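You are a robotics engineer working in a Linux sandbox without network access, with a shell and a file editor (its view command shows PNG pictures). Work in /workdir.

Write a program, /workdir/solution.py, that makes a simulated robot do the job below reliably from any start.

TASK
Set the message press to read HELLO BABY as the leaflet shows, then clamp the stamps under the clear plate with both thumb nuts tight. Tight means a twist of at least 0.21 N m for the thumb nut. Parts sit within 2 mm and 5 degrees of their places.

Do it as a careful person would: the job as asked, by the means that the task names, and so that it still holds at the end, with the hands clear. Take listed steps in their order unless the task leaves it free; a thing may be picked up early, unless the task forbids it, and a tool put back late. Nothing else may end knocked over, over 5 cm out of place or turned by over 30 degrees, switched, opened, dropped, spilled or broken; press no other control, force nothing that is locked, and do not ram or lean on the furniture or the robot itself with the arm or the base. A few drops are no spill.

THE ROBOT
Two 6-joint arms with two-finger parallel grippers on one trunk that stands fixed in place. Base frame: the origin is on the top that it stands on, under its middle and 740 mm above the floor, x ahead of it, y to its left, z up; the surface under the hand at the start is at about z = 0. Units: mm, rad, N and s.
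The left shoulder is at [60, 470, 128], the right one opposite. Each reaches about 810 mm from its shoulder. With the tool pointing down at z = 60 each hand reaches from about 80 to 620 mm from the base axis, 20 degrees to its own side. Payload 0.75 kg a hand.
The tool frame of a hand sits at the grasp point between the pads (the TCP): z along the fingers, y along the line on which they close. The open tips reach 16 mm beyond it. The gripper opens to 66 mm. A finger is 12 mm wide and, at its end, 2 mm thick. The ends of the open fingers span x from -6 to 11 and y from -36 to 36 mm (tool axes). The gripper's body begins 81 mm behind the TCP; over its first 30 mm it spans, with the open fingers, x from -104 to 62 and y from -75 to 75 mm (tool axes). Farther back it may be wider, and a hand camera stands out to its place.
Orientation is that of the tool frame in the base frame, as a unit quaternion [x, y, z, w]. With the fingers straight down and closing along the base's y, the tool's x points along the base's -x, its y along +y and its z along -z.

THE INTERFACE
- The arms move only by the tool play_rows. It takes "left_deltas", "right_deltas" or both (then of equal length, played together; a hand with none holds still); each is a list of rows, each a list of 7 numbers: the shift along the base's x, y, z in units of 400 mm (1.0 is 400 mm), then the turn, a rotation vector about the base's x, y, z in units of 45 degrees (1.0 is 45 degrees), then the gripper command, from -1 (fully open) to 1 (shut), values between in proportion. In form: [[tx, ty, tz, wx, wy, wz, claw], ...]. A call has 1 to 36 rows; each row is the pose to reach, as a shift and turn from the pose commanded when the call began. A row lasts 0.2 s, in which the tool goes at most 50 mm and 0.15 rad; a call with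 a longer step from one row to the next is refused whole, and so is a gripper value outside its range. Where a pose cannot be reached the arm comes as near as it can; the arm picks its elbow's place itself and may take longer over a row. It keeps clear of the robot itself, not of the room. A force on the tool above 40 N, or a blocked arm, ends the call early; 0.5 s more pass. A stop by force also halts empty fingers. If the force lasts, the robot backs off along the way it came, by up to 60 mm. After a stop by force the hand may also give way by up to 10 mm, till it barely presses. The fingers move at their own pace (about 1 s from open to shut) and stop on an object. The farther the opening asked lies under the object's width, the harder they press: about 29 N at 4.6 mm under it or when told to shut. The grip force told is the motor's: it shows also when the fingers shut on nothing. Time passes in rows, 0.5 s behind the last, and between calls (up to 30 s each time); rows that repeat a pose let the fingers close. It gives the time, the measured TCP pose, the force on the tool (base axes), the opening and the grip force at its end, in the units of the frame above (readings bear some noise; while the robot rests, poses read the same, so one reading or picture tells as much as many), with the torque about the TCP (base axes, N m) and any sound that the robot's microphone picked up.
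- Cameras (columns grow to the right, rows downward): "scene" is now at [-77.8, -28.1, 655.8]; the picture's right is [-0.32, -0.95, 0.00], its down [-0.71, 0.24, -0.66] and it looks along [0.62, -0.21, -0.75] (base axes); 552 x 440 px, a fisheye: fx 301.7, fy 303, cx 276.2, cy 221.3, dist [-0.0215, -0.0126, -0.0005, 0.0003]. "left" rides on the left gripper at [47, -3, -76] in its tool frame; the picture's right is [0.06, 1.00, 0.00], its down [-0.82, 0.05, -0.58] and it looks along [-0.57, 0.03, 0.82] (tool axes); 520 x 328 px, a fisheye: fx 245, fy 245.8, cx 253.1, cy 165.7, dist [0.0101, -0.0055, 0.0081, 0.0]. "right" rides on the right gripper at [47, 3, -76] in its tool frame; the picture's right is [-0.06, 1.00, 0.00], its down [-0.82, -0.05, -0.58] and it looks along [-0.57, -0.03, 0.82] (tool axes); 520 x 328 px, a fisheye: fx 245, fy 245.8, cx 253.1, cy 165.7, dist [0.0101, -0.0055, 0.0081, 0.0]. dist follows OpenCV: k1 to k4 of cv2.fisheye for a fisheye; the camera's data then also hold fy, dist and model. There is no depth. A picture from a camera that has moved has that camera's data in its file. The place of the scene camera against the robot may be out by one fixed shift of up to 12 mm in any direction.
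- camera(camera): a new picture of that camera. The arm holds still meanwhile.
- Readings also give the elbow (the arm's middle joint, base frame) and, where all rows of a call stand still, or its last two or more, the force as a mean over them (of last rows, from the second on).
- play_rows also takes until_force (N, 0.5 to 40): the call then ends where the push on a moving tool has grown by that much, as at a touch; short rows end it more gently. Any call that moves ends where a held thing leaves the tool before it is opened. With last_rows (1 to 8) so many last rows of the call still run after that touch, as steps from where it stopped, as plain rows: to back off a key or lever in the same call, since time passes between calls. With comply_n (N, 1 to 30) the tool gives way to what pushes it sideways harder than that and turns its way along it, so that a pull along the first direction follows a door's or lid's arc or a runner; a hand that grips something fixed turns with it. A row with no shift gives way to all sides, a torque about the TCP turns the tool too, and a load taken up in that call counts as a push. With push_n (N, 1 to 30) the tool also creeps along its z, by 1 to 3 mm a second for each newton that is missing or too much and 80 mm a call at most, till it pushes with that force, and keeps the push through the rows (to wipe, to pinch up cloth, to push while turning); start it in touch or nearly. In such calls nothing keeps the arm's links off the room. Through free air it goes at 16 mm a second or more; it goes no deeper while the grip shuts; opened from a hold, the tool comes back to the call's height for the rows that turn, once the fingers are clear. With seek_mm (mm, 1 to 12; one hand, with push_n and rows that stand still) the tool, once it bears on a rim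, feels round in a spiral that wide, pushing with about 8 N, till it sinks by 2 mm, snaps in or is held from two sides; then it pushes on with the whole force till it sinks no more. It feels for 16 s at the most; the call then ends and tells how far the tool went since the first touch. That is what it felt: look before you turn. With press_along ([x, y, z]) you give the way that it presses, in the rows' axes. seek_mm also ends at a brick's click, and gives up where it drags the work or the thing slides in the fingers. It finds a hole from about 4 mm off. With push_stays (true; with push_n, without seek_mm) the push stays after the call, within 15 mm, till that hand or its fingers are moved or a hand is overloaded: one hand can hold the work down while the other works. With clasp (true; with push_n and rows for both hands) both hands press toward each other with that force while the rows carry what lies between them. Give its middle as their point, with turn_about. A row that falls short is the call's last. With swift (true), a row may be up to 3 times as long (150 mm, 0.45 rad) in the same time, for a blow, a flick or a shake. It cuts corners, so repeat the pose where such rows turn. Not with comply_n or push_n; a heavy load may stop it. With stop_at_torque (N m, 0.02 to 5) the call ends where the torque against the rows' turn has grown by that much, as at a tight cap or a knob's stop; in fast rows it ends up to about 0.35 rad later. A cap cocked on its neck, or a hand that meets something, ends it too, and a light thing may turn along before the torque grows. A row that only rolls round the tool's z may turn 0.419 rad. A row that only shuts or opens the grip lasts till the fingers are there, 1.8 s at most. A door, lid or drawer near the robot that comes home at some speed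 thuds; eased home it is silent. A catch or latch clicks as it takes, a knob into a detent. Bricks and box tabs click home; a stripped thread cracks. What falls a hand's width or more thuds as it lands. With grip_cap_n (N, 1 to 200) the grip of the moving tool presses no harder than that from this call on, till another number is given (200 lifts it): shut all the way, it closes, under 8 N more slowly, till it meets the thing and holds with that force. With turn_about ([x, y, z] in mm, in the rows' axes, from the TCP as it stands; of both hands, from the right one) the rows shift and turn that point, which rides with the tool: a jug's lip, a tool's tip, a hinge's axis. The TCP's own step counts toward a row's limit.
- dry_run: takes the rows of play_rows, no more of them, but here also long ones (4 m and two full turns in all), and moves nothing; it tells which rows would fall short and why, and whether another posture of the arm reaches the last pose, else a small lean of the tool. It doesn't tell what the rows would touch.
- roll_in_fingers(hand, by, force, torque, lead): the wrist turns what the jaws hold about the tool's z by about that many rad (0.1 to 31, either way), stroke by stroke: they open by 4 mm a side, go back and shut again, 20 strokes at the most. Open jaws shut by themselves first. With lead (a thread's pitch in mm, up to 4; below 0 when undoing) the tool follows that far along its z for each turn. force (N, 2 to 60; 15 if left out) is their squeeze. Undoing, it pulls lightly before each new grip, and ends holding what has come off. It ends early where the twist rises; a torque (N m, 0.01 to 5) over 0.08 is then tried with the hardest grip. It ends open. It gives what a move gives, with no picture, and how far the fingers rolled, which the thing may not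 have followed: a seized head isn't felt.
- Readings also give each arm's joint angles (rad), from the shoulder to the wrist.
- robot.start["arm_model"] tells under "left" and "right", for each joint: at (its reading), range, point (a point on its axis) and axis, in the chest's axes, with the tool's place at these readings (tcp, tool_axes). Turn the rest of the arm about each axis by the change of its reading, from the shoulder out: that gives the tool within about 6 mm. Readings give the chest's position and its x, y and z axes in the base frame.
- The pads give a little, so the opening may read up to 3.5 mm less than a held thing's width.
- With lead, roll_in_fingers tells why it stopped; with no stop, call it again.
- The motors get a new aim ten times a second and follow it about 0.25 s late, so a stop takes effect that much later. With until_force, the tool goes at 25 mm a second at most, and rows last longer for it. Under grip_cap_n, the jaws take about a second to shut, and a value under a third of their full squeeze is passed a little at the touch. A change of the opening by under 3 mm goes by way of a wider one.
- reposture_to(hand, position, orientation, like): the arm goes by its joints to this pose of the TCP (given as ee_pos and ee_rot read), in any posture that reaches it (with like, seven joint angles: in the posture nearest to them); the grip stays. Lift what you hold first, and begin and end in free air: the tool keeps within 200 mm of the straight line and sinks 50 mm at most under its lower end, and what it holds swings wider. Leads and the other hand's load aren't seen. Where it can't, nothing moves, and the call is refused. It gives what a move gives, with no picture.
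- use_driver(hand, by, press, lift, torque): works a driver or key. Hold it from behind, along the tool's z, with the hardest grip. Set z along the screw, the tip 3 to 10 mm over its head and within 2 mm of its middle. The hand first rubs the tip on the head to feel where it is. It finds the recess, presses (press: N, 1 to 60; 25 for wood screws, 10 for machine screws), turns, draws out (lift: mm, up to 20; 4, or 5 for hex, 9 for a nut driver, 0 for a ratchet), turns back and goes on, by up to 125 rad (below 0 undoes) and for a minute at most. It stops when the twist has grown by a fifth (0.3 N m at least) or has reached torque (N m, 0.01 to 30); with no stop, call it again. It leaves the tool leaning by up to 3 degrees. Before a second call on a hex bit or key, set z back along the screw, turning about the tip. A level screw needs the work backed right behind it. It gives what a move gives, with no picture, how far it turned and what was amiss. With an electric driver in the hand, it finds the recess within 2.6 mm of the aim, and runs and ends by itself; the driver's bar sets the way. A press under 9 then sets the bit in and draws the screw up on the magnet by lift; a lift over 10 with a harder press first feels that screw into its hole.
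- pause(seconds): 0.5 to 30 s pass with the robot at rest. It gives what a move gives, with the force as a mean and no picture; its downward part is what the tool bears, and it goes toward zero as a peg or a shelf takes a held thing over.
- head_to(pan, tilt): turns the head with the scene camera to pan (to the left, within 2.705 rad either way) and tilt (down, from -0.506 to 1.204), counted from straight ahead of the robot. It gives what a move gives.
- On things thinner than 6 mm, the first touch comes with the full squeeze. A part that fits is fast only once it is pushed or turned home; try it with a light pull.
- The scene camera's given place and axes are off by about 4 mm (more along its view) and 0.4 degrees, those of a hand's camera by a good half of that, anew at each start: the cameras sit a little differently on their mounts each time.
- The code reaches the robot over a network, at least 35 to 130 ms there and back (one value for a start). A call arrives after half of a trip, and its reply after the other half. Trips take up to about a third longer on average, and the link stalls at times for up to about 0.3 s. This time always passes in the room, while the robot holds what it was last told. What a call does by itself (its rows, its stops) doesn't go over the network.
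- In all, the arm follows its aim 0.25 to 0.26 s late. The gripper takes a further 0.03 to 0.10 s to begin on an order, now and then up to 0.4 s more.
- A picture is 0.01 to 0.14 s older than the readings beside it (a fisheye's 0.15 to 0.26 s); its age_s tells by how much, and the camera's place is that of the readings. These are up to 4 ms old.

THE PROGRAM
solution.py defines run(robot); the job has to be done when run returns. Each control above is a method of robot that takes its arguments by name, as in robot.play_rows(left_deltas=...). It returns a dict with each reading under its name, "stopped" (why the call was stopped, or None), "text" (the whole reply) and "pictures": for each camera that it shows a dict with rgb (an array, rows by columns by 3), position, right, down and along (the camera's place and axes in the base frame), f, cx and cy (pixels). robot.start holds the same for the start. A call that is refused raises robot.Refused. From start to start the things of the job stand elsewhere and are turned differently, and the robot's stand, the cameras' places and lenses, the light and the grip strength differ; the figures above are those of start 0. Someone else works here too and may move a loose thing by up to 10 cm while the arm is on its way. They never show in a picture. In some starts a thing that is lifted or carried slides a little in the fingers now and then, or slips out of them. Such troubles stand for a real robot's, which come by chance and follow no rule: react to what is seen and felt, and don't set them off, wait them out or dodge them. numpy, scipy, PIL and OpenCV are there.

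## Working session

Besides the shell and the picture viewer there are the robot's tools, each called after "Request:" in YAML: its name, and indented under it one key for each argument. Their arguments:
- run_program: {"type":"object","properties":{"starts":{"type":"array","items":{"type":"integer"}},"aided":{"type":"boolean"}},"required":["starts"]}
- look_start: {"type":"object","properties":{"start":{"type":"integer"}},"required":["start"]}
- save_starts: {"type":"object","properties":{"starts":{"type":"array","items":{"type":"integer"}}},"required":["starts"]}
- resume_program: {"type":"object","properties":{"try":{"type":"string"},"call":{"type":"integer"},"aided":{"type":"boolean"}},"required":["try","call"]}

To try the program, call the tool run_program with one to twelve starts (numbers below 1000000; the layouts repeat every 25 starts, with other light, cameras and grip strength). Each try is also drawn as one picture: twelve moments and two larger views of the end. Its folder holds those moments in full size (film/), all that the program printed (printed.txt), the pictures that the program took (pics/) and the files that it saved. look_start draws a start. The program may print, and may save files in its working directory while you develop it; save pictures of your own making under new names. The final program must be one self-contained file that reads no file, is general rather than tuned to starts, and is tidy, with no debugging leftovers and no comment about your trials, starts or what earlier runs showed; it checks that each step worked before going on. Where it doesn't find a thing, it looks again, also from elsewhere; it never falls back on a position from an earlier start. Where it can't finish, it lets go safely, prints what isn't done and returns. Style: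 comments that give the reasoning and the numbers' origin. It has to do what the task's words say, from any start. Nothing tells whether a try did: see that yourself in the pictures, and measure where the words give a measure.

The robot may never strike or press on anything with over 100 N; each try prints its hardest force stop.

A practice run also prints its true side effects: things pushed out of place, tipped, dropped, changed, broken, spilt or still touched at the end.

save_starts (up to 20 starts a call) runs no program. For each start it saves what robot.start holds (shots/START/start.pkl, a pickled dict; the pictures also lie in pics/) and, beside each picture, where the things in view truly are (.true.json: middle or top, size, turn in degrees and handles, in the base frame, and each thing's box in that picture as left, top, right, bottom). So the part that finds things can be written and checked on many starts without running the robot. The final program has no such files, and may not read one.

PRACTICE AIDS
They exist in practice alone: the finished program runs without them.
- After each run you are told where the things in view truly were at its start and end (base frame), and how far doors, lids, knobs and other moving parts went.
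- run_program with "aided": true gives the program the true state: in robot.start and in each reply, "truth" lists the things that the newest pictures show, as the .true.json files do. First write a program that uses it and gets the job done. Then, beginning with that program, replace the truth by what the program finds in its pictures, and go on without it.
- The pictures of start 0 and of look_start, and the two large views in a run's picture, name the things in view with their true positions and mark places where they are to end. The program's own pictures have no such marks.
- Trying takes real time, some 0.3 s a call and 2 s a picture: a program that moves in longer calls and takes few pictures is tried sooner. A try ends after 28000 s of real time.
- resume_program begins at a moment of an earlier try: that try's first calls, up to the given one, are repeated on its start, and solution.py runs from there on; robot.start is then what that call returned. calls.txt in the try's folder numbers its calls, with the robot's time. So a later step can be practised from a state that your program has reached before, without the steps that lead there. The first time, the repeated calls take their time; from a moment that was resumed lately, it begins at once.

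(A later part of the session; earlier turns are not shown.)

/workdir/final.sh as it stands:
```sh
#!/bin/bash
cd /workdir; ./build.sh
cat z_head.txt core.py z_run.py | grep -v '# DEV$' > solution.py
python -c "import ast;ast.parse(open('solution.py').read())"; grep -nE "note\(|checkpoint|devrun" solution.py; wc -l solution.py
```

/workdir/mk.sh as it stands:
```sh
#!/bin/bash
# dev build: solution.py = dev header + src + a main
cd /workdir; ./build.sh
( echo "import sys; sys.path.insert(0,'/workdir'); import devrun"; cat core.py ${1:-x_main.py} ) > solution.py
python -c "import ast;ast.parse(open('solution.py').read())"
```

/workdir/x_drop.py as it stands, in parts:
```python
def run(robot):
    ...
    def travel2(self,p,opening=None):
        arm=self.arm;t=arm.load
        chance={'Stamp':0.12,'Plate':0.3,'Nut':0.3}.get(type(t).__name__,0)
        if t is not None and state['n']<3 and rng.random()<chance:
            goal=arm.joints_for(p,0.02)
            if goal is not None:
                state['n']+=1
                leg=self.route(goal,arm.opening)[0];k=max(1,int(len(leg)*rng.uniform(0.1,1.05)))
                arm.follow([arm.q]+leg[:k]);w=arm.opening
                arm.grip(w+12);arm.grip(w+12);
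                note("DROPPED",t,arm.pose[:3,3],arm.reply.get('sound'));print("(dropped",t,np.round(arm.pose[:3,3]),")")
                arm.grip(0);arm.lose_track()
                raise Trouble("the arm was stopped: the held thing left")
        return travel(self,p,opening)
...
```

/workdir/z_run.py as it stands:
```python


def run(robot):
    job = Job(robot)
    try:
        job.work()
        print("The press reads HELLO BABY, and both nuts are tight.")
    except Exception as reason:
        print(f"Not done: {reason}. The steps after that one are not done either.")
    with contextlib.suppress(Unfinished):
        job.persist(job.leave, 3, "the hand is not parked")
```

Request:
run_program:
  starts: [100,101,102,103,104,105,106,107,108,109,110,111]

```text
start 100: the program ran to its end; ended at 1113 s after 652 calls; force stops 0; side effects: none; picture: runs/020_start100/film.png
truly, at the start (base frame, mm): letter b stamp middle [380.0, 38.0, 11.0], turned -23.0 degrees; letter o stamp middle [370.0, -45.0, 12.0], turned -19.0 degrees; letter y stamp middle [420.0, -79.0, 11.0], turned 75.0 degrees; letter l stamp middle [80.0, 79.0, 11.0], turned -13.0 degrees; letter a stamp middle [478.0, 152.0, 11.0], turned 36.0 degrees; letter e stamp middle [463.0, -173.0, 11.0], turned 138.0 degrees; letter l stamp middle [386.0, -210.0, 11.0], turned 56.0 degrees; letter h stamp middle [203.0, -487.0, 11.0], turned -114.0 degrees; letter b stamp middle [179.0, -151.0, 11.0], turned 93.0 degrees; clamp plate middle [250.0, 292.0, 18.0], turned -10.0 degrees; thumb nut middle [427.0, -324.0, 8.0], turned -52.0 degrees; thumb nut middle [470.0, -422.0, 8.0], turned 123.0 degrees; letter f stamp middle [258.0, 57.0, 15.0], turned -90.0 degrees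; press frame middle [295.0, -130.0, 28.0], turned -90.0 degrees; letter r stamp middle [312.0, -317.0, 15.0], turned -90.0 degrees; letter v stamp middle [258.0, -365.0, 15.0], turned -90.0 degrees
truly, at the end (base frame, mm): letter b stamp middle [273.0, -143.0, 22.0], turned -90.0 degrees; letter o stamp middle [317.0, -181.0, 22.0], turned 90.0 degrees; letter y stamp middle [273.0, -168.0, 22.0], turned -90.0 degrees; letter l stamp middle [317.0, -130.0, 22.0], turned -90.0 degrees; letter a stamp middle [273.0, -117.0, 22.0], turned -90.0 degrees; letter e stamp middle [317.0, -104.0, 22.0], turned -90.0 degrees; letter l stamp middle [317.0, -156.0, 22.0], turned -90.0 degrees; letter h stamp middle [317.0, -79.0, 22.0], turned -90.0 degrees; letter b stamp middle [273.0, -91.0, 22.0], turned -90.0 degrees; clamp plate middle [295.0, -131.0, 51.0], turned -91.0 degrees; thumb nut middle [295.0, -46.0, 46.0], turned 4.0 degrees; thumb nut middle [294.0, -214.0, 46.0], turned 140.0 degrees; letter v stamp middle [258.0, -365.0, 15.0], turned -90.0 degrees; letter r stamp middle [312.0, -317.0, 15.0], turned -90.0 degrees; press frame middle [295.0, -130.0, 28.0], turned -90.0 degrees
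the nut at y = 84 withstands 0.42 N m
the nut at y = -84 withstands 0.48 N m
the nut at y = -84 withstands 0.52 N m
the nut at y = 84 withstands 0.40 N m
The press reads HELLO BABY, and both nuts are tight.

start 101: the program ran to its end; ended at 1038 s after 611 calls; force stops 0; side effects: none; picture: runs/020_start101/film.png
truly, at the start (base frame, mm): letter b stamp middle [147.0, 184.0, 11.0], turned 147.0 degrees; letter o stamp middle [464.0, -83.0, 11.0], turned 81.0 degrees; letter y stamp middle [479.0, 82.0, 11.0], turned -96.0 degrees; letter l stamp middle [109.0, 87.0, 11.0], turned -92.0 degrees; letter a stamp middle [457.0, -30.0, 11.0], turned 83.0 degrees; letter e stamp middle [181.0, -379.0, 11.0], turned 116.0 degrees; letter l stamp middle [141.0, -245.0, 11.0], turned 64.0 degrees; letter h stamp middle [456.0, -125.0, 11.0], turned -103.0 degrees; letter b stamp middle [404.0, -381.0, 11.0], turned 76.0 degrees; clamp plate middle [470.0, 205.0, 18.0], turned 6.0 degrees; thumb nut middle [387.0, -316.0, 8.0], turned 130.0 degrees; thumb nut middle [408.0, -213.0, 8.0], turned 55.0 degrees; press frame middle [295.0, -130.0, 28.0], turned -90.0 degrees; letter f stamp middle [258.0, 57.0, 15.0], turned -90.0 degrees; letter r stamp middle [312.0, -317.0, 15.0], turned -90.0 degrees; letter v stamp middle [258.0, -365.0, 15.0], turned -90.0 degrees
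truly, at the end (base frame, mm): letter b stamp middle [273.0, -143.0, 22.0], turned -90.0 degrees; letter o stamp middle [317.0, -182.0, 22.0], turned 90.0 degrees; letter y stamp middle [273.0, -169.0, 22.0], turned -90.0 degrees; letter l stamp middle [317.0, -131.0, 22.0], turned -90.0 degrees; letter a stamp middle [273.0, -117.0, 22.0], turned -90.0 degrees; letter e stamp middle [317.0, -105.0, 22.0], turned -90.0 degrees; letter l stamp middle [317.0, -156.0, 22.0], turned -90.0 degrees; letter h stamp middle [317.0, -79.0, 22.0], turned -90.0 degrees; letter b stamp middle [273.0, -92.0, 22.0], turned -90.0 degrees; clamp plate middle [294.0, -131.0, 51.0], turned -90.0 degrees; thumb nut middle [295.0, -46.0, 46.0], turned 47.0 degrees; thumb nut middle [294.0, -214.0, 46.0], turned 89.0 degrees; letter v stamp middle [258.0, -365.0, 15.0], turned -90.0 degrees; letter r stamp middle [312.0, -317.0, 15.0], turned -90.0 degrees; press frame middle [295.0, -130.0, 28.0], turned -90.0 degrees
the nut at y = 84 withstands 0.40 N m
the nut at y = -84 withstands 0.52 N m
the nut at y = -84 withstands 0.43 N m
the nut at y = 84 withstands 0.40 N m
The press reads HELLO BABY, and both nuts are tight.

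start 102: the program ran to its end; ended at 896 s after 530 calls; force stops 0; side effects: none; picture: runs/020_start102/film.png
truly, at the start (base frame, mm): letter b stamp middle [253.0, 43.0, 11.0], turned 154.0 degrees; letter o stamp middle [270.0, 110.0, 11.0], turned 128.0 degrees; letter y stamp middle [327.0, 42.0, 11.0], turned -104.0 degrees; letter l stamp middle [254.0, 319.0, 11.0], turned 106.0 degrees; letter a stamp middle [20.0, 180.0, 11.0], turned 8.0 degrees; letter e stamp middle [368.0, -304.0, 11.0], turned -128.0 degrees; letter l stamp middle [259.0, -58.0, 11.0], turned 119.0 degrees; letter h stamp middle [-77.0, -162.0, 11.0], turned -31.0 degrees; letter b stamp middle [294.0, -115.0, 11.0], turned 172.0 degrees; clamp plate middle [330.0, 245.0, 18.0], turned 90.0 degrees; thumb nut middle [-15.0, -135.0, 8.0], turned 33.0 degrees; thumb nut middle [323.0, -40.0, 8.0], turned 26.0 degrees; letter f stamp middle [108.0, 157.0, 15.0], turned -90.0 degrees; letter r stamp middle [162.0, -217.0, 15.0], turned -90.0 degrees; letter v stamp middle [108.0, -265.0, 15.0], turned -90.0 degrees; leaflet middle [512.0, -85.0, 133.0], turned -89.0 degrees
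truly, at the end (base frame, mm): letter b stamp middle [122.0, 9.0, 22.0], turned -90.0 degrees; letter o stamp middle [167.0, -81.0, 22.0], turned -90.0 degrees; letter y stamp middle [123.0, -68.0, 22.0], turned -90.0 degrees; letter l stamp middle [166.0, -55.0, 22.0], turned -90.0 degrees; letter a stamp middle [122.0, -17.0, 22.0], turned -90.0 degrees; letter e stamp middle [166.0, -4.0, 22.0], turned -90.0 degrees; letter l stamp middle [166.0, -30.0, 22.0], turned -90.0 degrees; letter h stamp middle [166.0, 22.0, 22.0], turned -90.0 degrees; letter b stamp middle [123.0, -42.0, 22.0], turned -90.0 degrees; clamp plate middle [144.0, -29.0, 51.0], turned 90.0 degrees; thumb nut middle [144.0, -113.0, 46.0], turned -178.0 degrees; thumb nut middle [145.0, 54.0, 46.0], turned 95.0 degrees; letter v stamp middle [108.0, -265.0, 15.0], turned -90.0 degrees; letter r stamp middle [162.0, -217.0, 15.0], turned -90.0 degrees; letter f stamp middle [108.0, 157.0, 15.0], turned -90.0 degrees
the left arm was stopped: stopped in row 10 (left hand): the torque grew by the amount asked; the commanded pose is now the measured one
the nut at y = 84 withstands 0.41 N m
the nut at y = -84 withstands 0.45 N m
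the nut at y = -84 withstands 0.49 N m
the nut at y = 84 withstands 0.42 N m
The press reads HELLO BABY, and both nuts are tight.

start 103: the program ran to its end; ended at 1016 s after 557 calls; force stops 0; side effects: none; picture: runs/020_start103/film.png
truly, at the start (base frame, mm): letter b stamp middle [334.0, 188.0, 11.0], turned 134.0 degrees; letter o stamp middle [86.0, 134.0, 11.0], turned 86.0 degrees; letter y stamp middle [244.0, 166.0, 11.0], turned -4.0 degrees; letter l stamp middle [365.0, 52.0, 11.0], turned -81.0 degrees; letter a stamp middle [61.0, 302.0, 11.0], turned -178.0 degrees; letter e stamp middle [420.0, 71.0, 11.0], turned 131.0 degrees; letter l stamp middle [224.0, -371.0, 11.0], turned -122.0 degrees; letter h stamp middle [423.0, -121.0, 11.0], turned -29.0 degrees; letter b stamp middle [420.0, -216.0, 11.0], turned 134.0 degrees; clamp plate middle [451.0, 362.0, 18.0], turned 121.0 degrees; thumb nut middle [80.0, -174.0, 8.0], turned 144.0 degrees; thumb nut middle [311.0, -299.0, 8.0], turned 5.0 degrees; press frame middle [245.0, 20.0, 28.0], turned -90.0 degrees; letter r stamp middle [262.0, -167.0, 15.0], turned -90.0 degrees; letter f stamp middle [208.0, 207.0, 15.0], turned -90.0 degrees; letter v stamp middle [208.0, -215.0, 15.0], turned -90.0 degrees
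truly, at the end (base frame, mm): letter b stamp middle [223.0, 59.0, 22.0], turned -90.0 degrees; letter o stamp middle [266.0, -31.0, 22.0], turned 89.0 degrees; letter y stamp middle [222.0, -18.0, 22.0], turned -90.0 degrees; letter l stamp middle [267.0, 20.0, 22.0], turned -90.0 degrees; letter a stamp middle [223.0, 33.0, 22.0], turned -90.0 degrees; letter e stamp middle [267.0, 46.0, 22.0], turned -90.0 degrees; letter l stamp middle [267.0, -6.0, 22.0], turned -90.0 degrees; letter h stamp middle [267.0, 71.0, 22.0], turned -90.0 degrees; letter b stamp middle [223.0, 8.0, 22.0], turned -90.0 degrees; clamp plate middle [245.0, 21.0, 51.0], turned 90.0 degrees; thumb nut middle [245.0, 104.0, 46.0], turned 143.0 degrees; thumb nut middle [244.0, -64.0, 46.0], turned -85.0 degrees; letter f stamp middle [208.0, 207.0, 15.0], turned -90.0 degrees; letter v stamp middle [208.0, -215.0, 15.0], turned -90.0 degrees; letter r stamp middle [262.0, -167.0, 15.0], turned -90.0 degrees
the stamp O is no longer where it was
the nut at y = 84 withstands 0.40 N m
the nut at y = -84 withstands 0.41 N m
the nut at y = -84 withstands 0.49 N m
the nut at y = 84 withstands 0.39 N m
The press reads HELLO BABY, and both nuts are tight.

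start 104: the program ran to its end; ended at 1005 s after 609 calls; force stops 0; side effects: none; picture: runs/020_start104/film.png
truly, at the start (base frame, mm): letter b stamp middle [423.0, -48.0, 11.0], turned -116.0 degrees; letter o stamp middle [416.0, -172.0, 11.0], turned 34.0 degrees; letter y stamp middle [75.0, 70.0, 11.0], turned -4.0 degrees; letter l stamp middle [252.0, 216.0, 11.0], turned -156.0 degrees; letter a stamp middle [483.0, 33.0, 11.0], turned -13.0 degrees; letter e stamp middle [283.0, 10.0, 11.0], turned -139.0 degrees; letter l stamp middle [487.0, -229.0, 11.0], turned -123.0 degrees; letter h stamp middle [128.0, -204.0, 11.0], turned 60.0 degrees; letter b stamp middle [234.0, -487.0, 11.0], turned -151.0 degrees; clamp plate middle [405.0, 119.0, 18.0], turned -85.0 degrees; thumb nut middle [497.0, -86.0, 8.0], turned -93.0 degrees; thumb nut middle [194.0, -288.0, 8.0], turned -105.0 degrees; press frame middle [295.0, -130.0, 28.0], turned -90.0 degrees; letter f stamp middle [258.0, 57.0, 15.0], turned -90.0 degrees; letter r stamp middle [312.0, -317.0, 15.0], turned -90.0 degrees; letter v stamp middle [258.0, -365.0, 15.0], turned -90.0 degrees
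truly, at the end (base frame, mm): letter b stamp middle [273.0, -92.0, 22.0], turned -90.0 degrees; letter o stamp middle [317.0, -182.0, 22.0], turned 90.0 degrees; letter y stamp middle [273.0, -169.0, 22.0], turned -90.0 degrees; letter l stamp middle [317.0, -156.0, 22.0], turned -90.0 degrees; letter a stamp middle [273.0, -117.0, 22.0], turned -90.0 degrees; letter e stamp middle [317.0, -105.0, 22.0], turned -90.0 degrees; letter l stamp middle [317.0, -131.0, 22.0], turned -90.0 degrees; letter h stamp middle [317.0, -80.0, 22.0], turned 90.0 degrees; letter b stamp middle [273.0, -143.0, 22.0], turned -90.0 degrees; clamp plate middle [295.0, -131.0, 51.0], turned -90.0 degrees; thumb nut middle [294.0, -214.0, 46.0], turned 96.0 degrees; thumb nut middle [295.0, -46.0, 46.0], turned -175.0 degrees; letter v stamp middle [258.0, -365.0, 15.0], turned -90.0 degrees; letter r stamp middle [312.0, -317.0, 15.0], turned -90.0 degrees; press frame middle [295.0, -130.0, 28.0], turned -90.0 degrees
the nut at y = 84 withstands 0.39 N m
the nut at y = -84 withstands 0.39 N m
the nut at y = -84 withstands 0.39 N m
the nut at y = 84 withstands 0.39 N m
The press reads HELLO BABY, and both nuts are tight.

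start 105: the program ran to its end; ended at 1011 s after 531 calls; force stops 0; side effects: none; picture: runs/020_start105/film.png
truly, at the start (base frame, mm): letter b stamp middle [1.0, 284.0, 11.0], turned -5.0 degrees; letter o stamp middle [119.0, 344.0, 11.0], turned 42.0 degrees; letter y stamp middle [249.0, 399.0, 11.0], turned 118.0 degrees; letter l stamp middle [294.0, 345.0, 11.0], turned 98.0 degrees; letter a stamp middle [316.0, -51.0, 11.0], turned 61.0 degrees; letter e stamp middle [307.0, -234.0, 11.0], turned 175.0 degrees; letter l stamp middle [201.0, -122.0, 11.0], turned 120.0 degrees; letter h stamp middle [405.0, -90.0, 11.0], turned -39.0 degrees; letter b stamp middle [3.0, -177.0, 11.0], turned -25.0 degrees; clamp plate middle [316.0, 184.0, 18.0], turned -90.0 degrees; thumb nut middle [79.0, -16.0, 8.0], turned -171.0 degrees; thumb nut middle [287.0, -175.0, 8.0], turned -142.0 degrees; letter v stamp middle [158.0, -215.0, 15.0], turned -90.0 degrees; letter f stamp middle [158.0, 207.0, 15.0], turned -90.0 degrees; letter r stamp middle [212.0, -167.0, 15.0], turned -90.0 degrees
truly, at the end (base frame, mm): letter b stamp middle [173.0, 58.0, 22.0], turned -90.0 degrees; letter o stamp middle [217.0, -32.0, 22.0], turned 89.0 degrees; letter y stamp middle [173.0, -19.0, 22.0], turned -90.0 degrees; letter l stamp middle [217.0, 19.0, 22.0], turned -90.0 degrees; letter a stamp middle [173.0, 32.0, 22.0], turned -90.0 degrees; letter e stamp middle [217.0, 45.0, 22.0], turned -90.0 degrees; letter l stamp middle [217.0, -6.0, 22.0], turned -90.0 degrees; letter h stamp middle [217.0, 71.0, 22.0], turned -90.0 degrees; letter b stamp middle [173.0, 7.0, 22.0], turned -90.0 degrees; clamp plate middle [195.0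, 19.0, 51.0], turned -90.0 degrees; thumb nut middle [194.0, -64.0, 46.0], turned -174.0 degrees; thumb nut middle [195.0, 104.0, 46.0], turned -128.0 degrees; letter v stamp middle [158.0, -215.0, 15.0], turned -90.0 degrees; letter f stamp middle [158.0, 207.0, 15.0], turned -90.0 degrees; letter r stamp middle [212.0, -167.0, 15.0], turned -90.0 degrees
the nut at y = 84 withstands 0.46 N m
the nut at y = -84 withstands 0.45 N m
the nut at y = -84 withstands 0.40 N m
the nut at y = 84 withstands 0.43 N m
The press reads HELLO BABY, and both nuts are tight.

start 106: the program ran to its end; ended at 919 s after 558 calls; force stops 0; side effects: none; picture: runs/020_start106/film.png
truly, at the start (base frame, mm): letter b stamp middle [176.0, 272.0, 11.0], turned 82.0 degrees; letter o stamp middle [402.0, -35.0, 11.0], turned 129.0 degrees; letter y stamp middle [265.0, 250.0, 11.0], turned -133.0 degrees; letter l stamp middle [92.0, 59.0, 11.0], turned -87.0 degrees; letter a stamp middle [454.0, -74.0, 11.0], turned 61.0 degrees; letter e stamp middle [469.0, -371.0, 11.0], turned 165.0 degrees; letter l stamp middle [410.0, -343.0, 11.0], turned 171.0 degrees; letter h stamp middle [485.0, -426.0, 11.0], turned 72.0 degrees; letter b stamp middle [407.0, -274.0, 11.0], turned -77.0 degrees; clamp plate middle [556.0, 132.0, 18.0], turned 172.0 degrees; thumb nut middle [484.0, -181.0, 8.0], turned -106.0 degrees; thumb nut middle [403.0, -105.0, 8.0], turned -175.0 degrees; press frame middle [295.0, -130.0, 28.0], turned -90.0 degrees; letter r stamp middle [312.0, -317.0, 15.0], turned -90.0 degrees; letter f stamp middle [258.0, 57.0, 15.0], turned -90.0 degrees; letter v stamp middle [258.0, -365.0, 15.0], turned -90.0 degrees
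truly, at the end (base frame, mm): letter b stamp middle [273.0, -143.0, 22.0], turned -90.0 degrees; letter o stamp middle [317.0, -182.0, 22.0], turned 90.0 degrees; letter y stamp middle [273.0, -169.0, 22.0], turned -90.0 degrees; letter l stamp middle [317.0, -156.0, 22.0], turned -90.0 degrees; letter a stamp middle [273.0, -118.0, 22.0], turned -90.0 degrees; letter e stamp middle [317.0, -105.0, 22.0], turned -90.0 degrees; letter l stamp middle [317.0, -131.0, 22.0], turned -90.0 degrees; letter h stamp middle [317.0, -80.0, 22.0], turned 90.0 degrees; letter b stamp middle [273.0, -92.0, 22.0], turned -90.0 degrees; clamp plate middle [295.0, -131.0, 51.0], turned 89.0 degrees; thumb nut middle [295.0, -46.0, 46.0], turned -87.0 degrees; thumb nut middle [294.0, -214.0, 46.0], turned 97.0 degrees; letter v stamp middle [258.0, -365.0, 15.0], turned -90.0 degrees; letter r stamp middle [312.0, -317.0, 15.0], turned -90.0 degrees; press frame middle [295.0, -130.0, 28.0], turned -90.0 degrees
the nut at y = 84 withstands 0.42 N m
the nut at y = -84 withstands 0.39 N m
the nut at y = -84 withstands 0.47 N m
the nut at y = 84 withstands 0.48 N m
The press reads HELLO BABY, and both nuts are tight.

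start 107: the program ran to its end; ended at 908 s after 558 calls; force stops 0; side effects: none; picture: runs/020_start107/film.png
truly, at the start (base frame, mm): letter b stamp middle [386.0, 44.0, 11.0], turned -100.0 degrees; letter o stamp middle [175.0, 37.0, 11.0], turned 100.0 degrees; letter y stamp middle [80.0, 86.0, 11.0], turned -115.0 degrees; letter l stamp middle [287.0, 237.0, 11.0], turned 80.0 degrees; letter a stamp middle [438.0, -89.0, 11.0], turned 67.0 degrees; letter e stamp middle [408.0, -223.0, 11.0], turned 75.0 degrees; letter l stamp middle [415.0, -367.0, 11.0], turned 131.0 degrees; letter h stamp middle [495.0, -348.0, 11.0], turned 120.0 degrees; letter b stamp middle [224.0, -485.0, 11.0], turned -123.0 degrees; clamp plate middle [438.0, 194.0, 18.0], turned -87.0 degrees; thumb nut middle [418.0, -19.0, 8.0], turned -123.0 degrees; thumb nut middle [171.0, -319.0, 8.0], turned -95.0 degrees; press frame middle [295.0, -130.0, 28.0], turned -90.0 degrees; letter r stamp middle [312.0, -317.0, 15.0], turned -90.0 degrees; letter f stamp middle [258.0, 57.0, 15.0], turned -90.0 degrees; letter v stamp middle [258.0, -365.0, 15.0], turned -90.0 degrees
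truly, at the end (base frame, mm): letter b stamp middle [273.0, -92.0, 22.0], turned -90.0 degrees; letter o stamp middle [316.0, -182.0, 22.0], turned 90.0 degrees; letter y stamp middle [273.0, -169.0, 22.0], turned -90.0 degrees; letter l stamp middle [316.0, -156.0, 22.0], turned -89.0 degrees; letter a stamp middle [272.0, -118.0, 22.0], turned -90.0 degrees; letter e stamp middle [317.0, -105.0, 22.0], turned -90.0 degrees; letter l stamp middle [317.0, -131.0, 22.0], turned -90.0 degrees; letter h stamp middle [317.0, -79.0, 22.0], turned -90.0 degrees; letter b stamp middle [272.0, -143.0, 22.0], turned -90.0 degrees; clamp plate middle [295.0, -131.0, 51.0], turned -90.0 degrees; thumb nut middle [294.0, -214.0, 46.0], turned 98.0 degrees; thumb nut middle [294.0, -46.0, 46.0], turned -130.0 degrees; letter v stamp middle [258.0, -365.0, 15.0], turned -90.0 degrees; letter r stamp middle [312.0, -317.0, 15.0], turned -90.0 degrees; press frame middle [294.0, -130.0, 28.0], turned -90.0 degrees
the stamp L is no longer where it was
the nut at y = 84 withstands 0.44 N m
the right arm was stopped: stopped in row 10 (right hand): the torque grew by the amount asked; the commanded pose is now the measured one
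the nut at y = -84 withstands 0.40 N m
the nut at y = -84 withstands 0.42 N m
the nut at y = 84 withstands 0.39 N m
The press reads HELLO BABY, and both nuts are tight.

start 108: the program ran to its end; ended at 971 s after 559 calls; force stops 0; side effects: none; picture: runs/020_start108/film.png
truly, at the start (base frame, mm): letter b stamp middle [376.0, 34.0, 11.0], turned -67.0 degrees; letter o stamp middle [15.0, 157.0, 11.0], turned 27.0 degrees; letter y stamp middle [342.0, 2.0, 11.0], turned 140.0 degrees; letter l stamp middle [54.0, 84.0, 11.0], turned -152.0 degrees; letter a stamp middle [133.0, 143.0, 11.0], turned -67.0 degrees; letter e stamp middle [136.0, -274.0, 11.0], turned -125.0 degrees; letter l stamp middle [41.0, -220.0, 11.0], turned 59.0 degrees; letter h stamp middle [137.0, -337.0, 11.0], turned -93.0 degrees; letter b stamp middle [342.0, -235.0, 11.0], turned -78.0 degrees; clamp plate middle [396.0, 185.0, 18.0], turned -90.0 degrees; thumb nut middle [393.0, -407.0, 8.0], turned -101.0 degrees; thumb nut middle [273.0, -428.0, 8.0], turned 151.0 degrees; press frame middle [245.0, -80.0, 28.0], turned -90.0 degrees; letter f stamp middle [208.0, 107.0, 15.0], turned -90.0 degrees; leaflet middle [568.0, -149.0, 133.0], turned -96.0 degrees; letter r stamp middle [262.0, -267.0, 15.0], turned -90.0 degrees
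truly, at the end (base frame, mm): letter b stamp middle [223.0, -93.0, 22.0], turned -90.0 degrees; letter o stamp middle [266.0, -131.0, 22.0], turned -90.0 degrees; letter y stamp middle [223.0, -118.0, 22.0], turned -90.0 degrees; letter l stamp middle [267.0, -106.0, 22.0], turned -90.0 degrees; letter a stamp middle [223.0, -67.0, 22.0], turned -90.0 degrees; letter e stamp middle [267.0, -55.0, 22.0], turned -90.0 degrees; letter l stamp middle [267.0, -80.0, 22.0], turned -91.0 degrees; letter h stamp middle [267.0, -29.0, 22.0], turned -90.0 degrees; letter b stamp middle [223.0, -42.0, 22.0], turned -91.0 degrees; clamp plate middle [245.0, -81.0, 51.0], turned 90.0 degrees; thumb nut middle [245.0, 4.0, 46.0], turned -174.0 degrees; thumb nut middle [244.0, -164.0, 46.0], turned 95.0 degrees; letter v stamp middle [208.0, -315.0, 15.0], turned -90.0 degrees; letter r stamp middle [262.0, -267.0, 15.0], turned -90.0 degrees; letter f stamp middle [208.0, 107.0, 15.0], turned -90.0 degrees; leaflet middle [568.0, -149.0, 133.0], turned -96.0 degrees
the nut at y = 84 withstands 0.41 N m
the nut at y = -84 withstands 0.39 N m
the nut at y = -84 withstands 0.47 N m
the nut at y = 84 withstands 0.45 N m
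The press reads HELLO BABY, and both nuts are tight.

start 109: the program ran to its end; ended at 893 s after 523 calls; force stops 0; side effects: none; picture: runs/020_start109/film.png
truly, at the start (base frame, mm): letter b stamp middle [24.0, 211.0, 11.0], turned -158.0 degrees; letter o stamp middle [126.0, 341.0, 11.0], turned 73.0 degrees; letter y stamp middle [342.0, 72.0, 11.0], turned 22.0 degrees; letter l stamp middle [376.0, -44.0, 11.0], turned 104.0 degrees; letter a stamp middle [327.0, -3.0, 11.0], turned 59.0 degrees; letter e stamp middle [420.0, 70.0, 11.0], turned 134.0 degrees; letter l stamp middle [410.0, -132.0, 11.0], turned 116.0 degrees; letter h stamp middle [386.0, -309.0, 11.0], turned 99.0 degrees; letter b stamp middle [346.0, -118.0, 11.0], turned 127.0 degrees; clamp plate middle [368.0, 312.0, 18.0], turned -58.0 degrees; thumb nut middle [485.0, -241.0, 8.0], turned 135.0 degrees; thumb nut middle [357.0, -208.0, 8.0], turned -90.0 degrees; press frame middle [245.0, -30.0, 28.0], turned -90.0 degrees; letter f stamp middle [208.0, 157.0, 15.0], turned -90.0 degrees; letter r stamp middle [262.0, -217.0, 15.0], turned -90.0 degrees; leaflet middle [588.0, 26.0, 133.0], turned -95.0 degrees
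truly, at the end (base frame, mm): letter b stamp middle [223.0, 8.0, 22.0], turned -90.0 degrees; letter o stamp middle [266.0, -81.0, 22.0], turned -90.0 degrees; letter y stamp middle [222.0, -68.0, 22.0], turned -90.0 degrees; letter l stamp middle [267.0, -56.0, 22.0], turned -90.0 degrees; letter a stamp middle [223.0, -18.0, 22.0], turned -90.0 degrees; letter e stamp middle [267.0, -5.0, 22.0], turned -90.0 degrees; letter l stamp middle [267.0, -31.0, 22.0], turned -91.0 degrees; letter h stamp middle [267.0, 21.0, 22.0], turned 90.0 degrees; letter b stamp middle [223.0, -43.0, 22.0], turned -90.0 degrees; clamp plate middle [245.0, -31.0, 51.0], turned -91.0 degrees; thumb nut middle [246.0, 54.0, 46.0], turned 180.0 degrees; thumb nut middle [244.0, -114.0, 46.0], turned -34.0 degrees; letter v stamp middle [208.0, -265.0, 15.0], turned -90.0 degrees; letter r stamp middle [262.0, -217.0, 15.0], turned -90.0 degrees; letter f stamp middle [208.0, 157.0, 15.0], turned -90.0 degrees
the nut at y = 84 withstands 0.40 N m
the nut at y = -84 withstands 0.39 N m
the nut at y = -84 withstands 0.40 N m
the nut at y = 84 withstands 0.49 N m
The press reads HELLO BABY, and both nuts are tight.

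start 110: the program ran to its end; ended at 977 s after 581 calls; force stops 0; side effects: none; picture: runs/020_start110/film.png
truly, at the start (base frame, mm): letter b stamp middle [117.0, 183.0, 11.0], turned -124.0 degrees; letter o stamp middle [122.0, -84.0, 11.0], turned 154.0 degrees; letter y stamp middle [284.0, 257.0, 11.0], turned -166.0 degrees; letter l stamp middle [181.0, 13.0, 11.0], turned -55.0 degrees; letter a stamp middle [345.0, -188.0, 11.0], turned -126.0 degrees; letter e stamp middle [346.0, -383.0, 11.0], turned 31.0 degrees; letter l stamp middle [422.0, -259.0, 11.0], turned 43.0 degrees; letter h stamp middle [340.0, -307.0, 11.0], turned 72.0 degrees; letter b stamp middle [424.0, -471.0, 11.0], turned -145.0 degrees; clamp plate middle [409.0, 35.0, 18.0], turned -108.0 degrees; thumb nut middle [477.0, -360.0, 8.0], turned 68.0 degrees; thumb nut middle [114.0, -285.0, 8.0], turned -78.0 degrees; letter f stamp middle [208.0, 57.0, 15.0], turned -90.0 degrees; letter r stamp middle [262.0, -317.0, 15.0], turned -90.0 degrees; press frame middle [245.0, -130.0, 28.0], turned -90.0 degrees; letter v stamp middle [208.0, -365.0, 15.0], turned -90.0 degrees
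truly, at the end (base frame, mm): letter b stamp middle [223.0, -143.0, 22.0], turned -90.0 degrees; letter o stamp middle [266.0, -182.0, 22.0], turned -90.0 degrees; letter y stamp middle [223.0, -169.0, 22.0], turned -90.0 degrees; letter l stamp middle [267.0, -156.0, 22.0], turned -90.0 degrees; letter a stamp middle [223.0, -118.0, 22.0], turned -90.0 degrees; letter e stamp middle [267.0, -105.0, 22.0], turned -90.0 degrees; letter l stamp middle [267.0, -130.0, 22.0], turned -90.0 degrees; letter h stamp middle [267.0, -79.0, 22.0], turned 90.0 degrees; letter b stamp middle [223.0, -92.0, 22.0], turned -90.0 degrees; clamp plate middle [244.0, -130.0, 51.0], turned 90.0 degrees; thumb nut middle [244.0, -214.0, 46.0], turned 9.0 degrees; thumb nut middle [245.0, -46.0, 46.0], turned -173.0 degrees; letter v stamp middle [208.0, -365.0, 15.0], turned -90.0 degrees; letter r stamp middle [262.0, -317.0, 15.0], turned -90.0 degrees; press frame middle [245.0, -130.0, 28.0], turned -90.0 degrees
the nut at y = 84 withstands 0.39 N m
the nut at y = -84 withstands 0.39 N m
the nut at y = -84 withstands 0.41 N m
the nut at y = 84 withstands 0.41 N m
The press reads HELLO BABY, and both nuts are tight.

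start 111: the program ran to its end; ended at 935 s after 521 calls; force stops 0; side effects: none; picture: runs/020_start111/film.png
truly, at the start (base frame, mm): letter b stamp middle [331.0, 77.0, 11.0], turned -16.0 degrees; letter o stamp middle [417.0, 150.0, 11.0], turned 101.0 degrees; letter y stamp middle [185.0, 383.0, 11.0], turned 21.0 degrees; letter l stamp middle [202.0, 163.0, 11.0], turned 49.0 degrees; letter a stamp middle [308.0, -31.0, 11.0], turned -52.0 degrees; letter e stamp middle [331.0, -143.0, 11.0], turned -119.0 degrees; letter l stamp middle [154.0, -366.0, 11.0], turned -130.0 degrees; letter h stamp middle [285.0, -292.0, 11.0], turned -27.0 degrees; letter b stamp middle [6.0, -271.0, 11.0], turned -156.0 degrees; clamp plate middle [393.0, 357.0, 18.0], turned -28.0 degrees; thumb nut middle [395.0, -278.0, 8.0], turned -69.0 degrees; thumb nut middle [396.0, -218.0, 8.0], turned -38.0 degrees; leaflet middle [550.0, -79.0, 133.0], turned -90.0 degrees; letter r stamp middle [212.0, -167.0, 15.0], turned -90.0 degrees; press frame middle [195.0, 20.0, 28.0], turned -90.0 degrees; letter v stamp middle [158.0, -215.0, 15.0], turned -90.0 degrees
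truly, at the end (base frame, mm): letter b stamp middle [173.0, 58.0, 22.0], turned -90.0 degrees; letter o stamp middle [217.0, -32.0, 22.0], turned 90.0 degrees; letter y stamp middle [173.0, -18.0, 22.0], turned -90.0 degrees; letter l stamp middle [217.0, -6.0, 22.0], turned -91.0 degrees; letter a stamp middle [173.0, 33.0, 22.0], turned -90.0 degrees; letter e stamp middle [217.0, 45.0, 22.0], turned -90.0 degrees; letter l stamp middle [217.0, 19.0, 22.0], turned -90.0 degrees; letter h stamp middle [218.0, 71.0, 22.0], turned -90.0 degrees; letter b stamp middle [173.0, 7.0, 22.0], turned -90.0 degrees; clamp plate middle [195.0, 20.0, 51.0], turned -91.0 degrees; thumb nut middle [194.0, -64.0, 46.0], turned 6.0 degrees; thumb nut middle [196.0, 104.0, 46.0], turned -134.0 degrees; letter v stamp middle [158.0, -215.0, 15.0], turned -90.0 degrees; letter f stamp middle [158.0, 207.0, 15.0], turned -90.0 degrees; letter r stamp middle [212.0, -167.0, 15.0], turned -90.0 degrees
the left arm was stopped: out of reach
the nut at y = 84 withstands 0.39 N m
the nut at y = -84 withstands 0.47 N m
the nut at y = -84 withstands 0.44 N m
the nut at y = 84 withstands 0.43 N m
The press reads HELLO BABY, and both nuts are tight.
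```

```bash
cd /workdir && wc -l solution.py && md5sum solution.py && head -5 solution.py && ls runs/020_start100 runs/020_start100/film
```

```text
2033 solution.py
a84d1f33fbbdce96193e422d8aeb8143  solution.py
"""Sets the message press to HELLO BABY and clamps the stamps with the clear plate and both thumb nuts.

The scene camera gives a rough map of the table. Each arm then learns its own errors from pictures of the press,
and every grasp and every insertion is aimed by fitting outline models to a fresh picture of the hand's camera.
"""
runs/020_start100:
calls.txt
film
film.png
pics
printed.txt
solution.py

runs/020_start100/film:
00_0s.png
01_45s.png
02_92s.png
03_131s.png
04_175s.png
05_259s.png
06_365s.png
07_511s.png
08_701s.png
09_823s.png
10_964s.png
11_1113s.png
```

View /workdir/runs/020_start100/film.png

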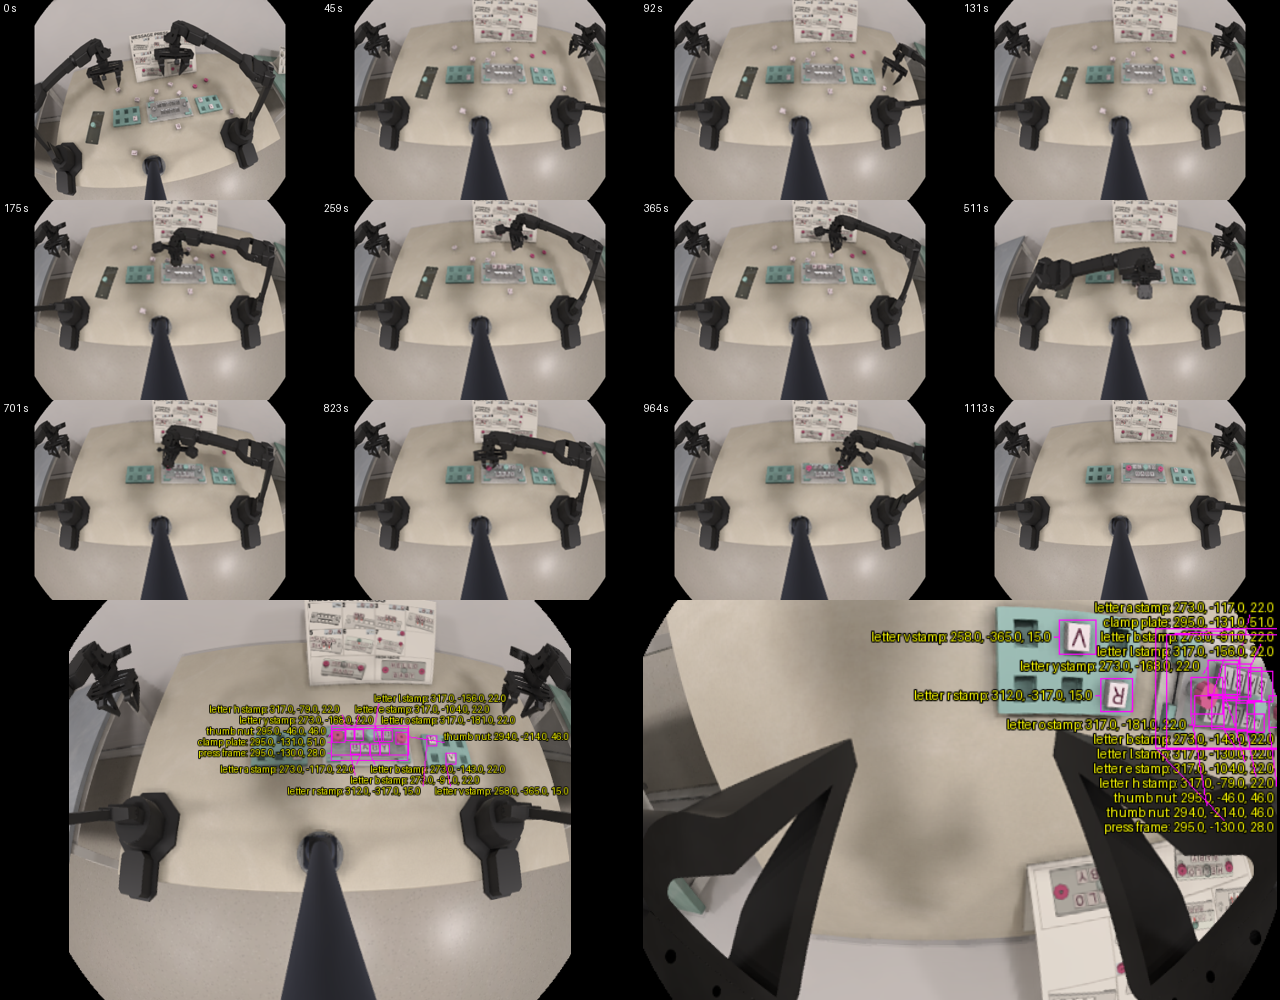

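```bash
cd /workdir && ls runs/020_start100/pics | tail -4; python - <<'E'
import glob,cv2,numpy as np
ims=[]
for s in range(100,112):
    f=sorted(glob.glob(f'runs/020_start{s}/pics/*.png'))[-1]
    im=cv2.imread(f);cv2.putText(im,str(s),(5,20),0,.7,(0,0,255),2);ims.append(im)
cv2.imwrite('v/a.png',np.vstack([np.hstack(ims[i:i+3]) for i in range(0,12,3)]))
E
ls v | head -50
```

```text
684_right.json
684_right.png
695_right.json
695_right.png
a.png
b.png
c.png
s0_left.png
s0_right.png
s0_scene.png
s1_left.png
s1_right.png
s1_scene.png
s2_left.png
s2_right.png
s2_scene.png
```

View /workdir/v/a.png

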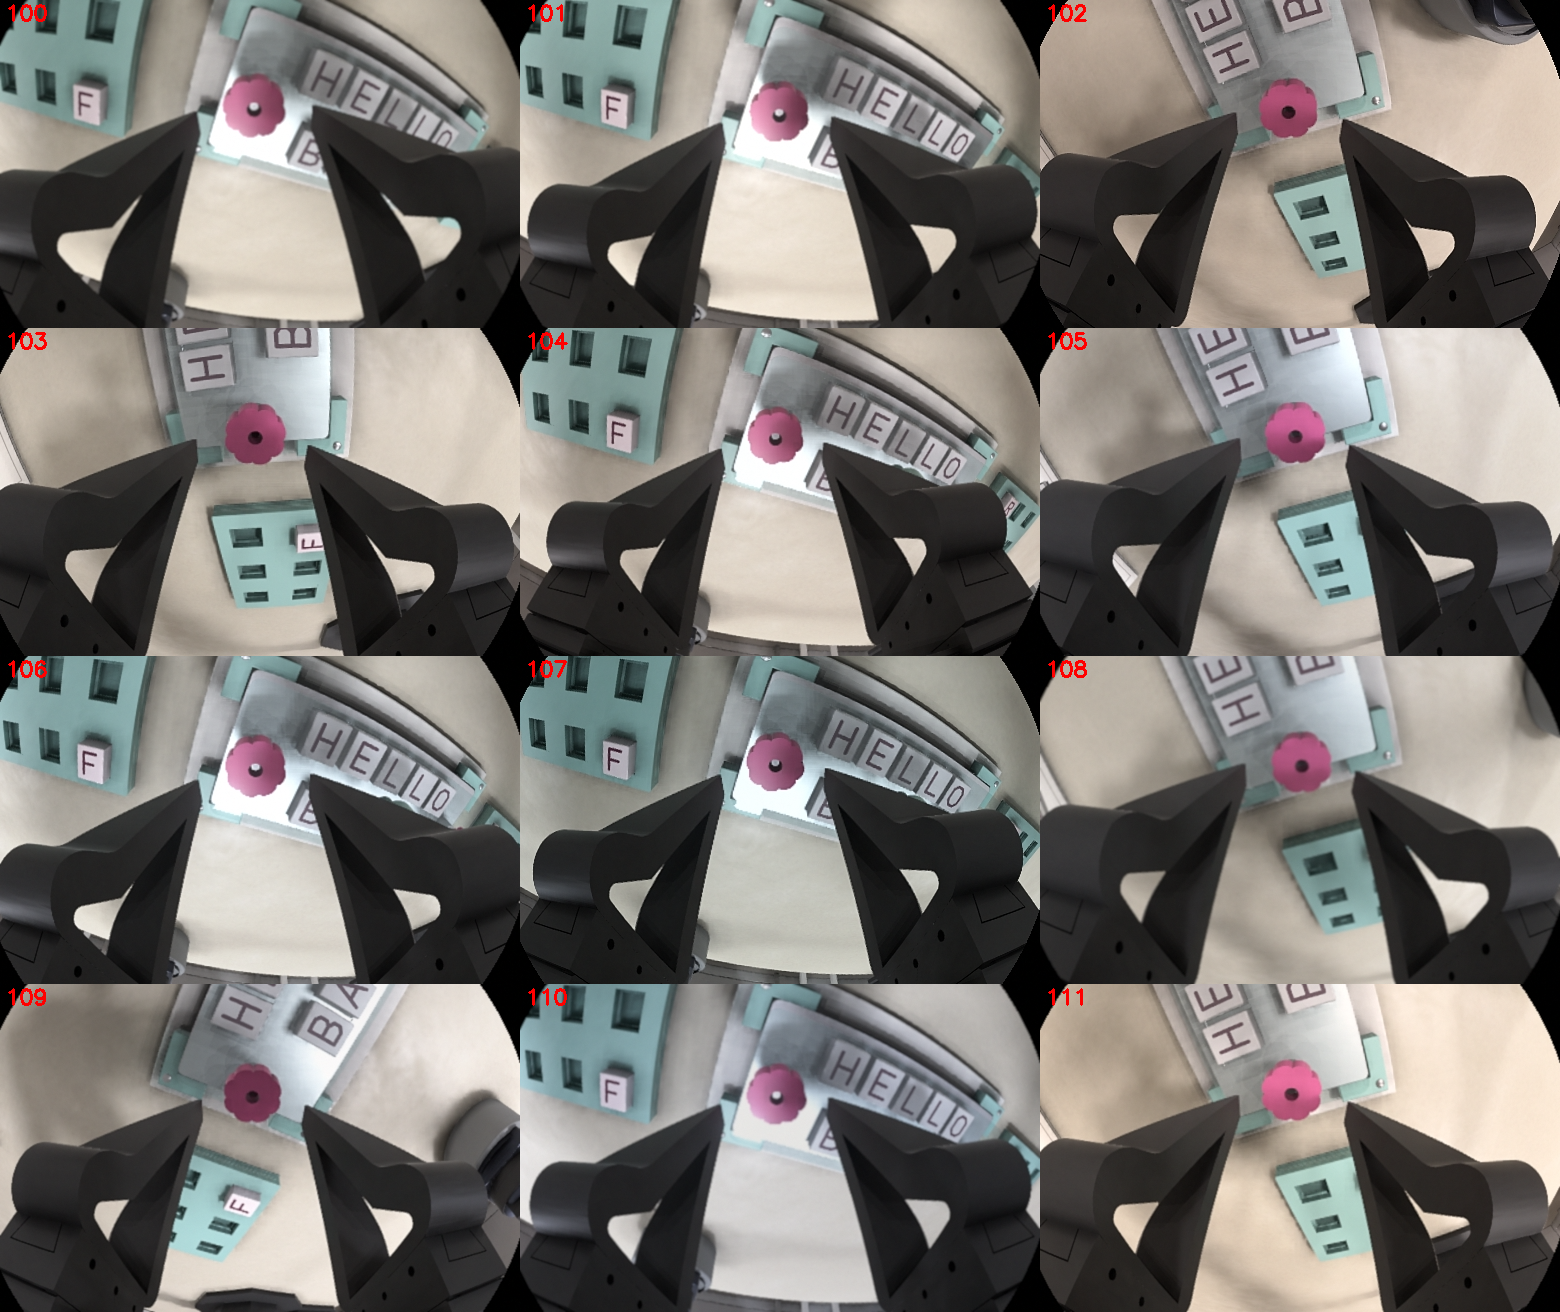

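```bash
cd /workdir && cp solution.py final_020.py
for s in 102 107 111; do echo == $s; grep -n -i -E "stopp|out of reach" runs/020_start$s/calls.txt | cut -c1-260; done; head -5 runs/020_start111/calls.txt | cut -c1-260
sed -i "s/chance={'Stamp':0.12,'Plate':0.3,'Nut':0.3}/chance={'Stamp':0.07,'Plate':0.6,'Nut':0.0}/; s/state\['n'\]<3 and/state['n']<(4 if isinstance(t,Plate) else 2) and/" x_drop.py && ./mk.sh x_drop.py && grep -n "chance" solution.py
```

```text
== 102
== 107
== 111
1 2.9 s play_rows
2 6.3 s play_rows
3 7.5 s head_to
4 7.6 s camera
5 20.4 s play_rows
1142:    # A faint noise floor keeps blank patches from matching by chance.
2051:        chance={'Stamp':0.07,'Plate':0.6,'Nut':0.0}.get(type(t).__name__,0)
2052:        if t is not None and state['n']<(4 if isinstance(t,Plate) else 2) and rng.random()<chance:
```

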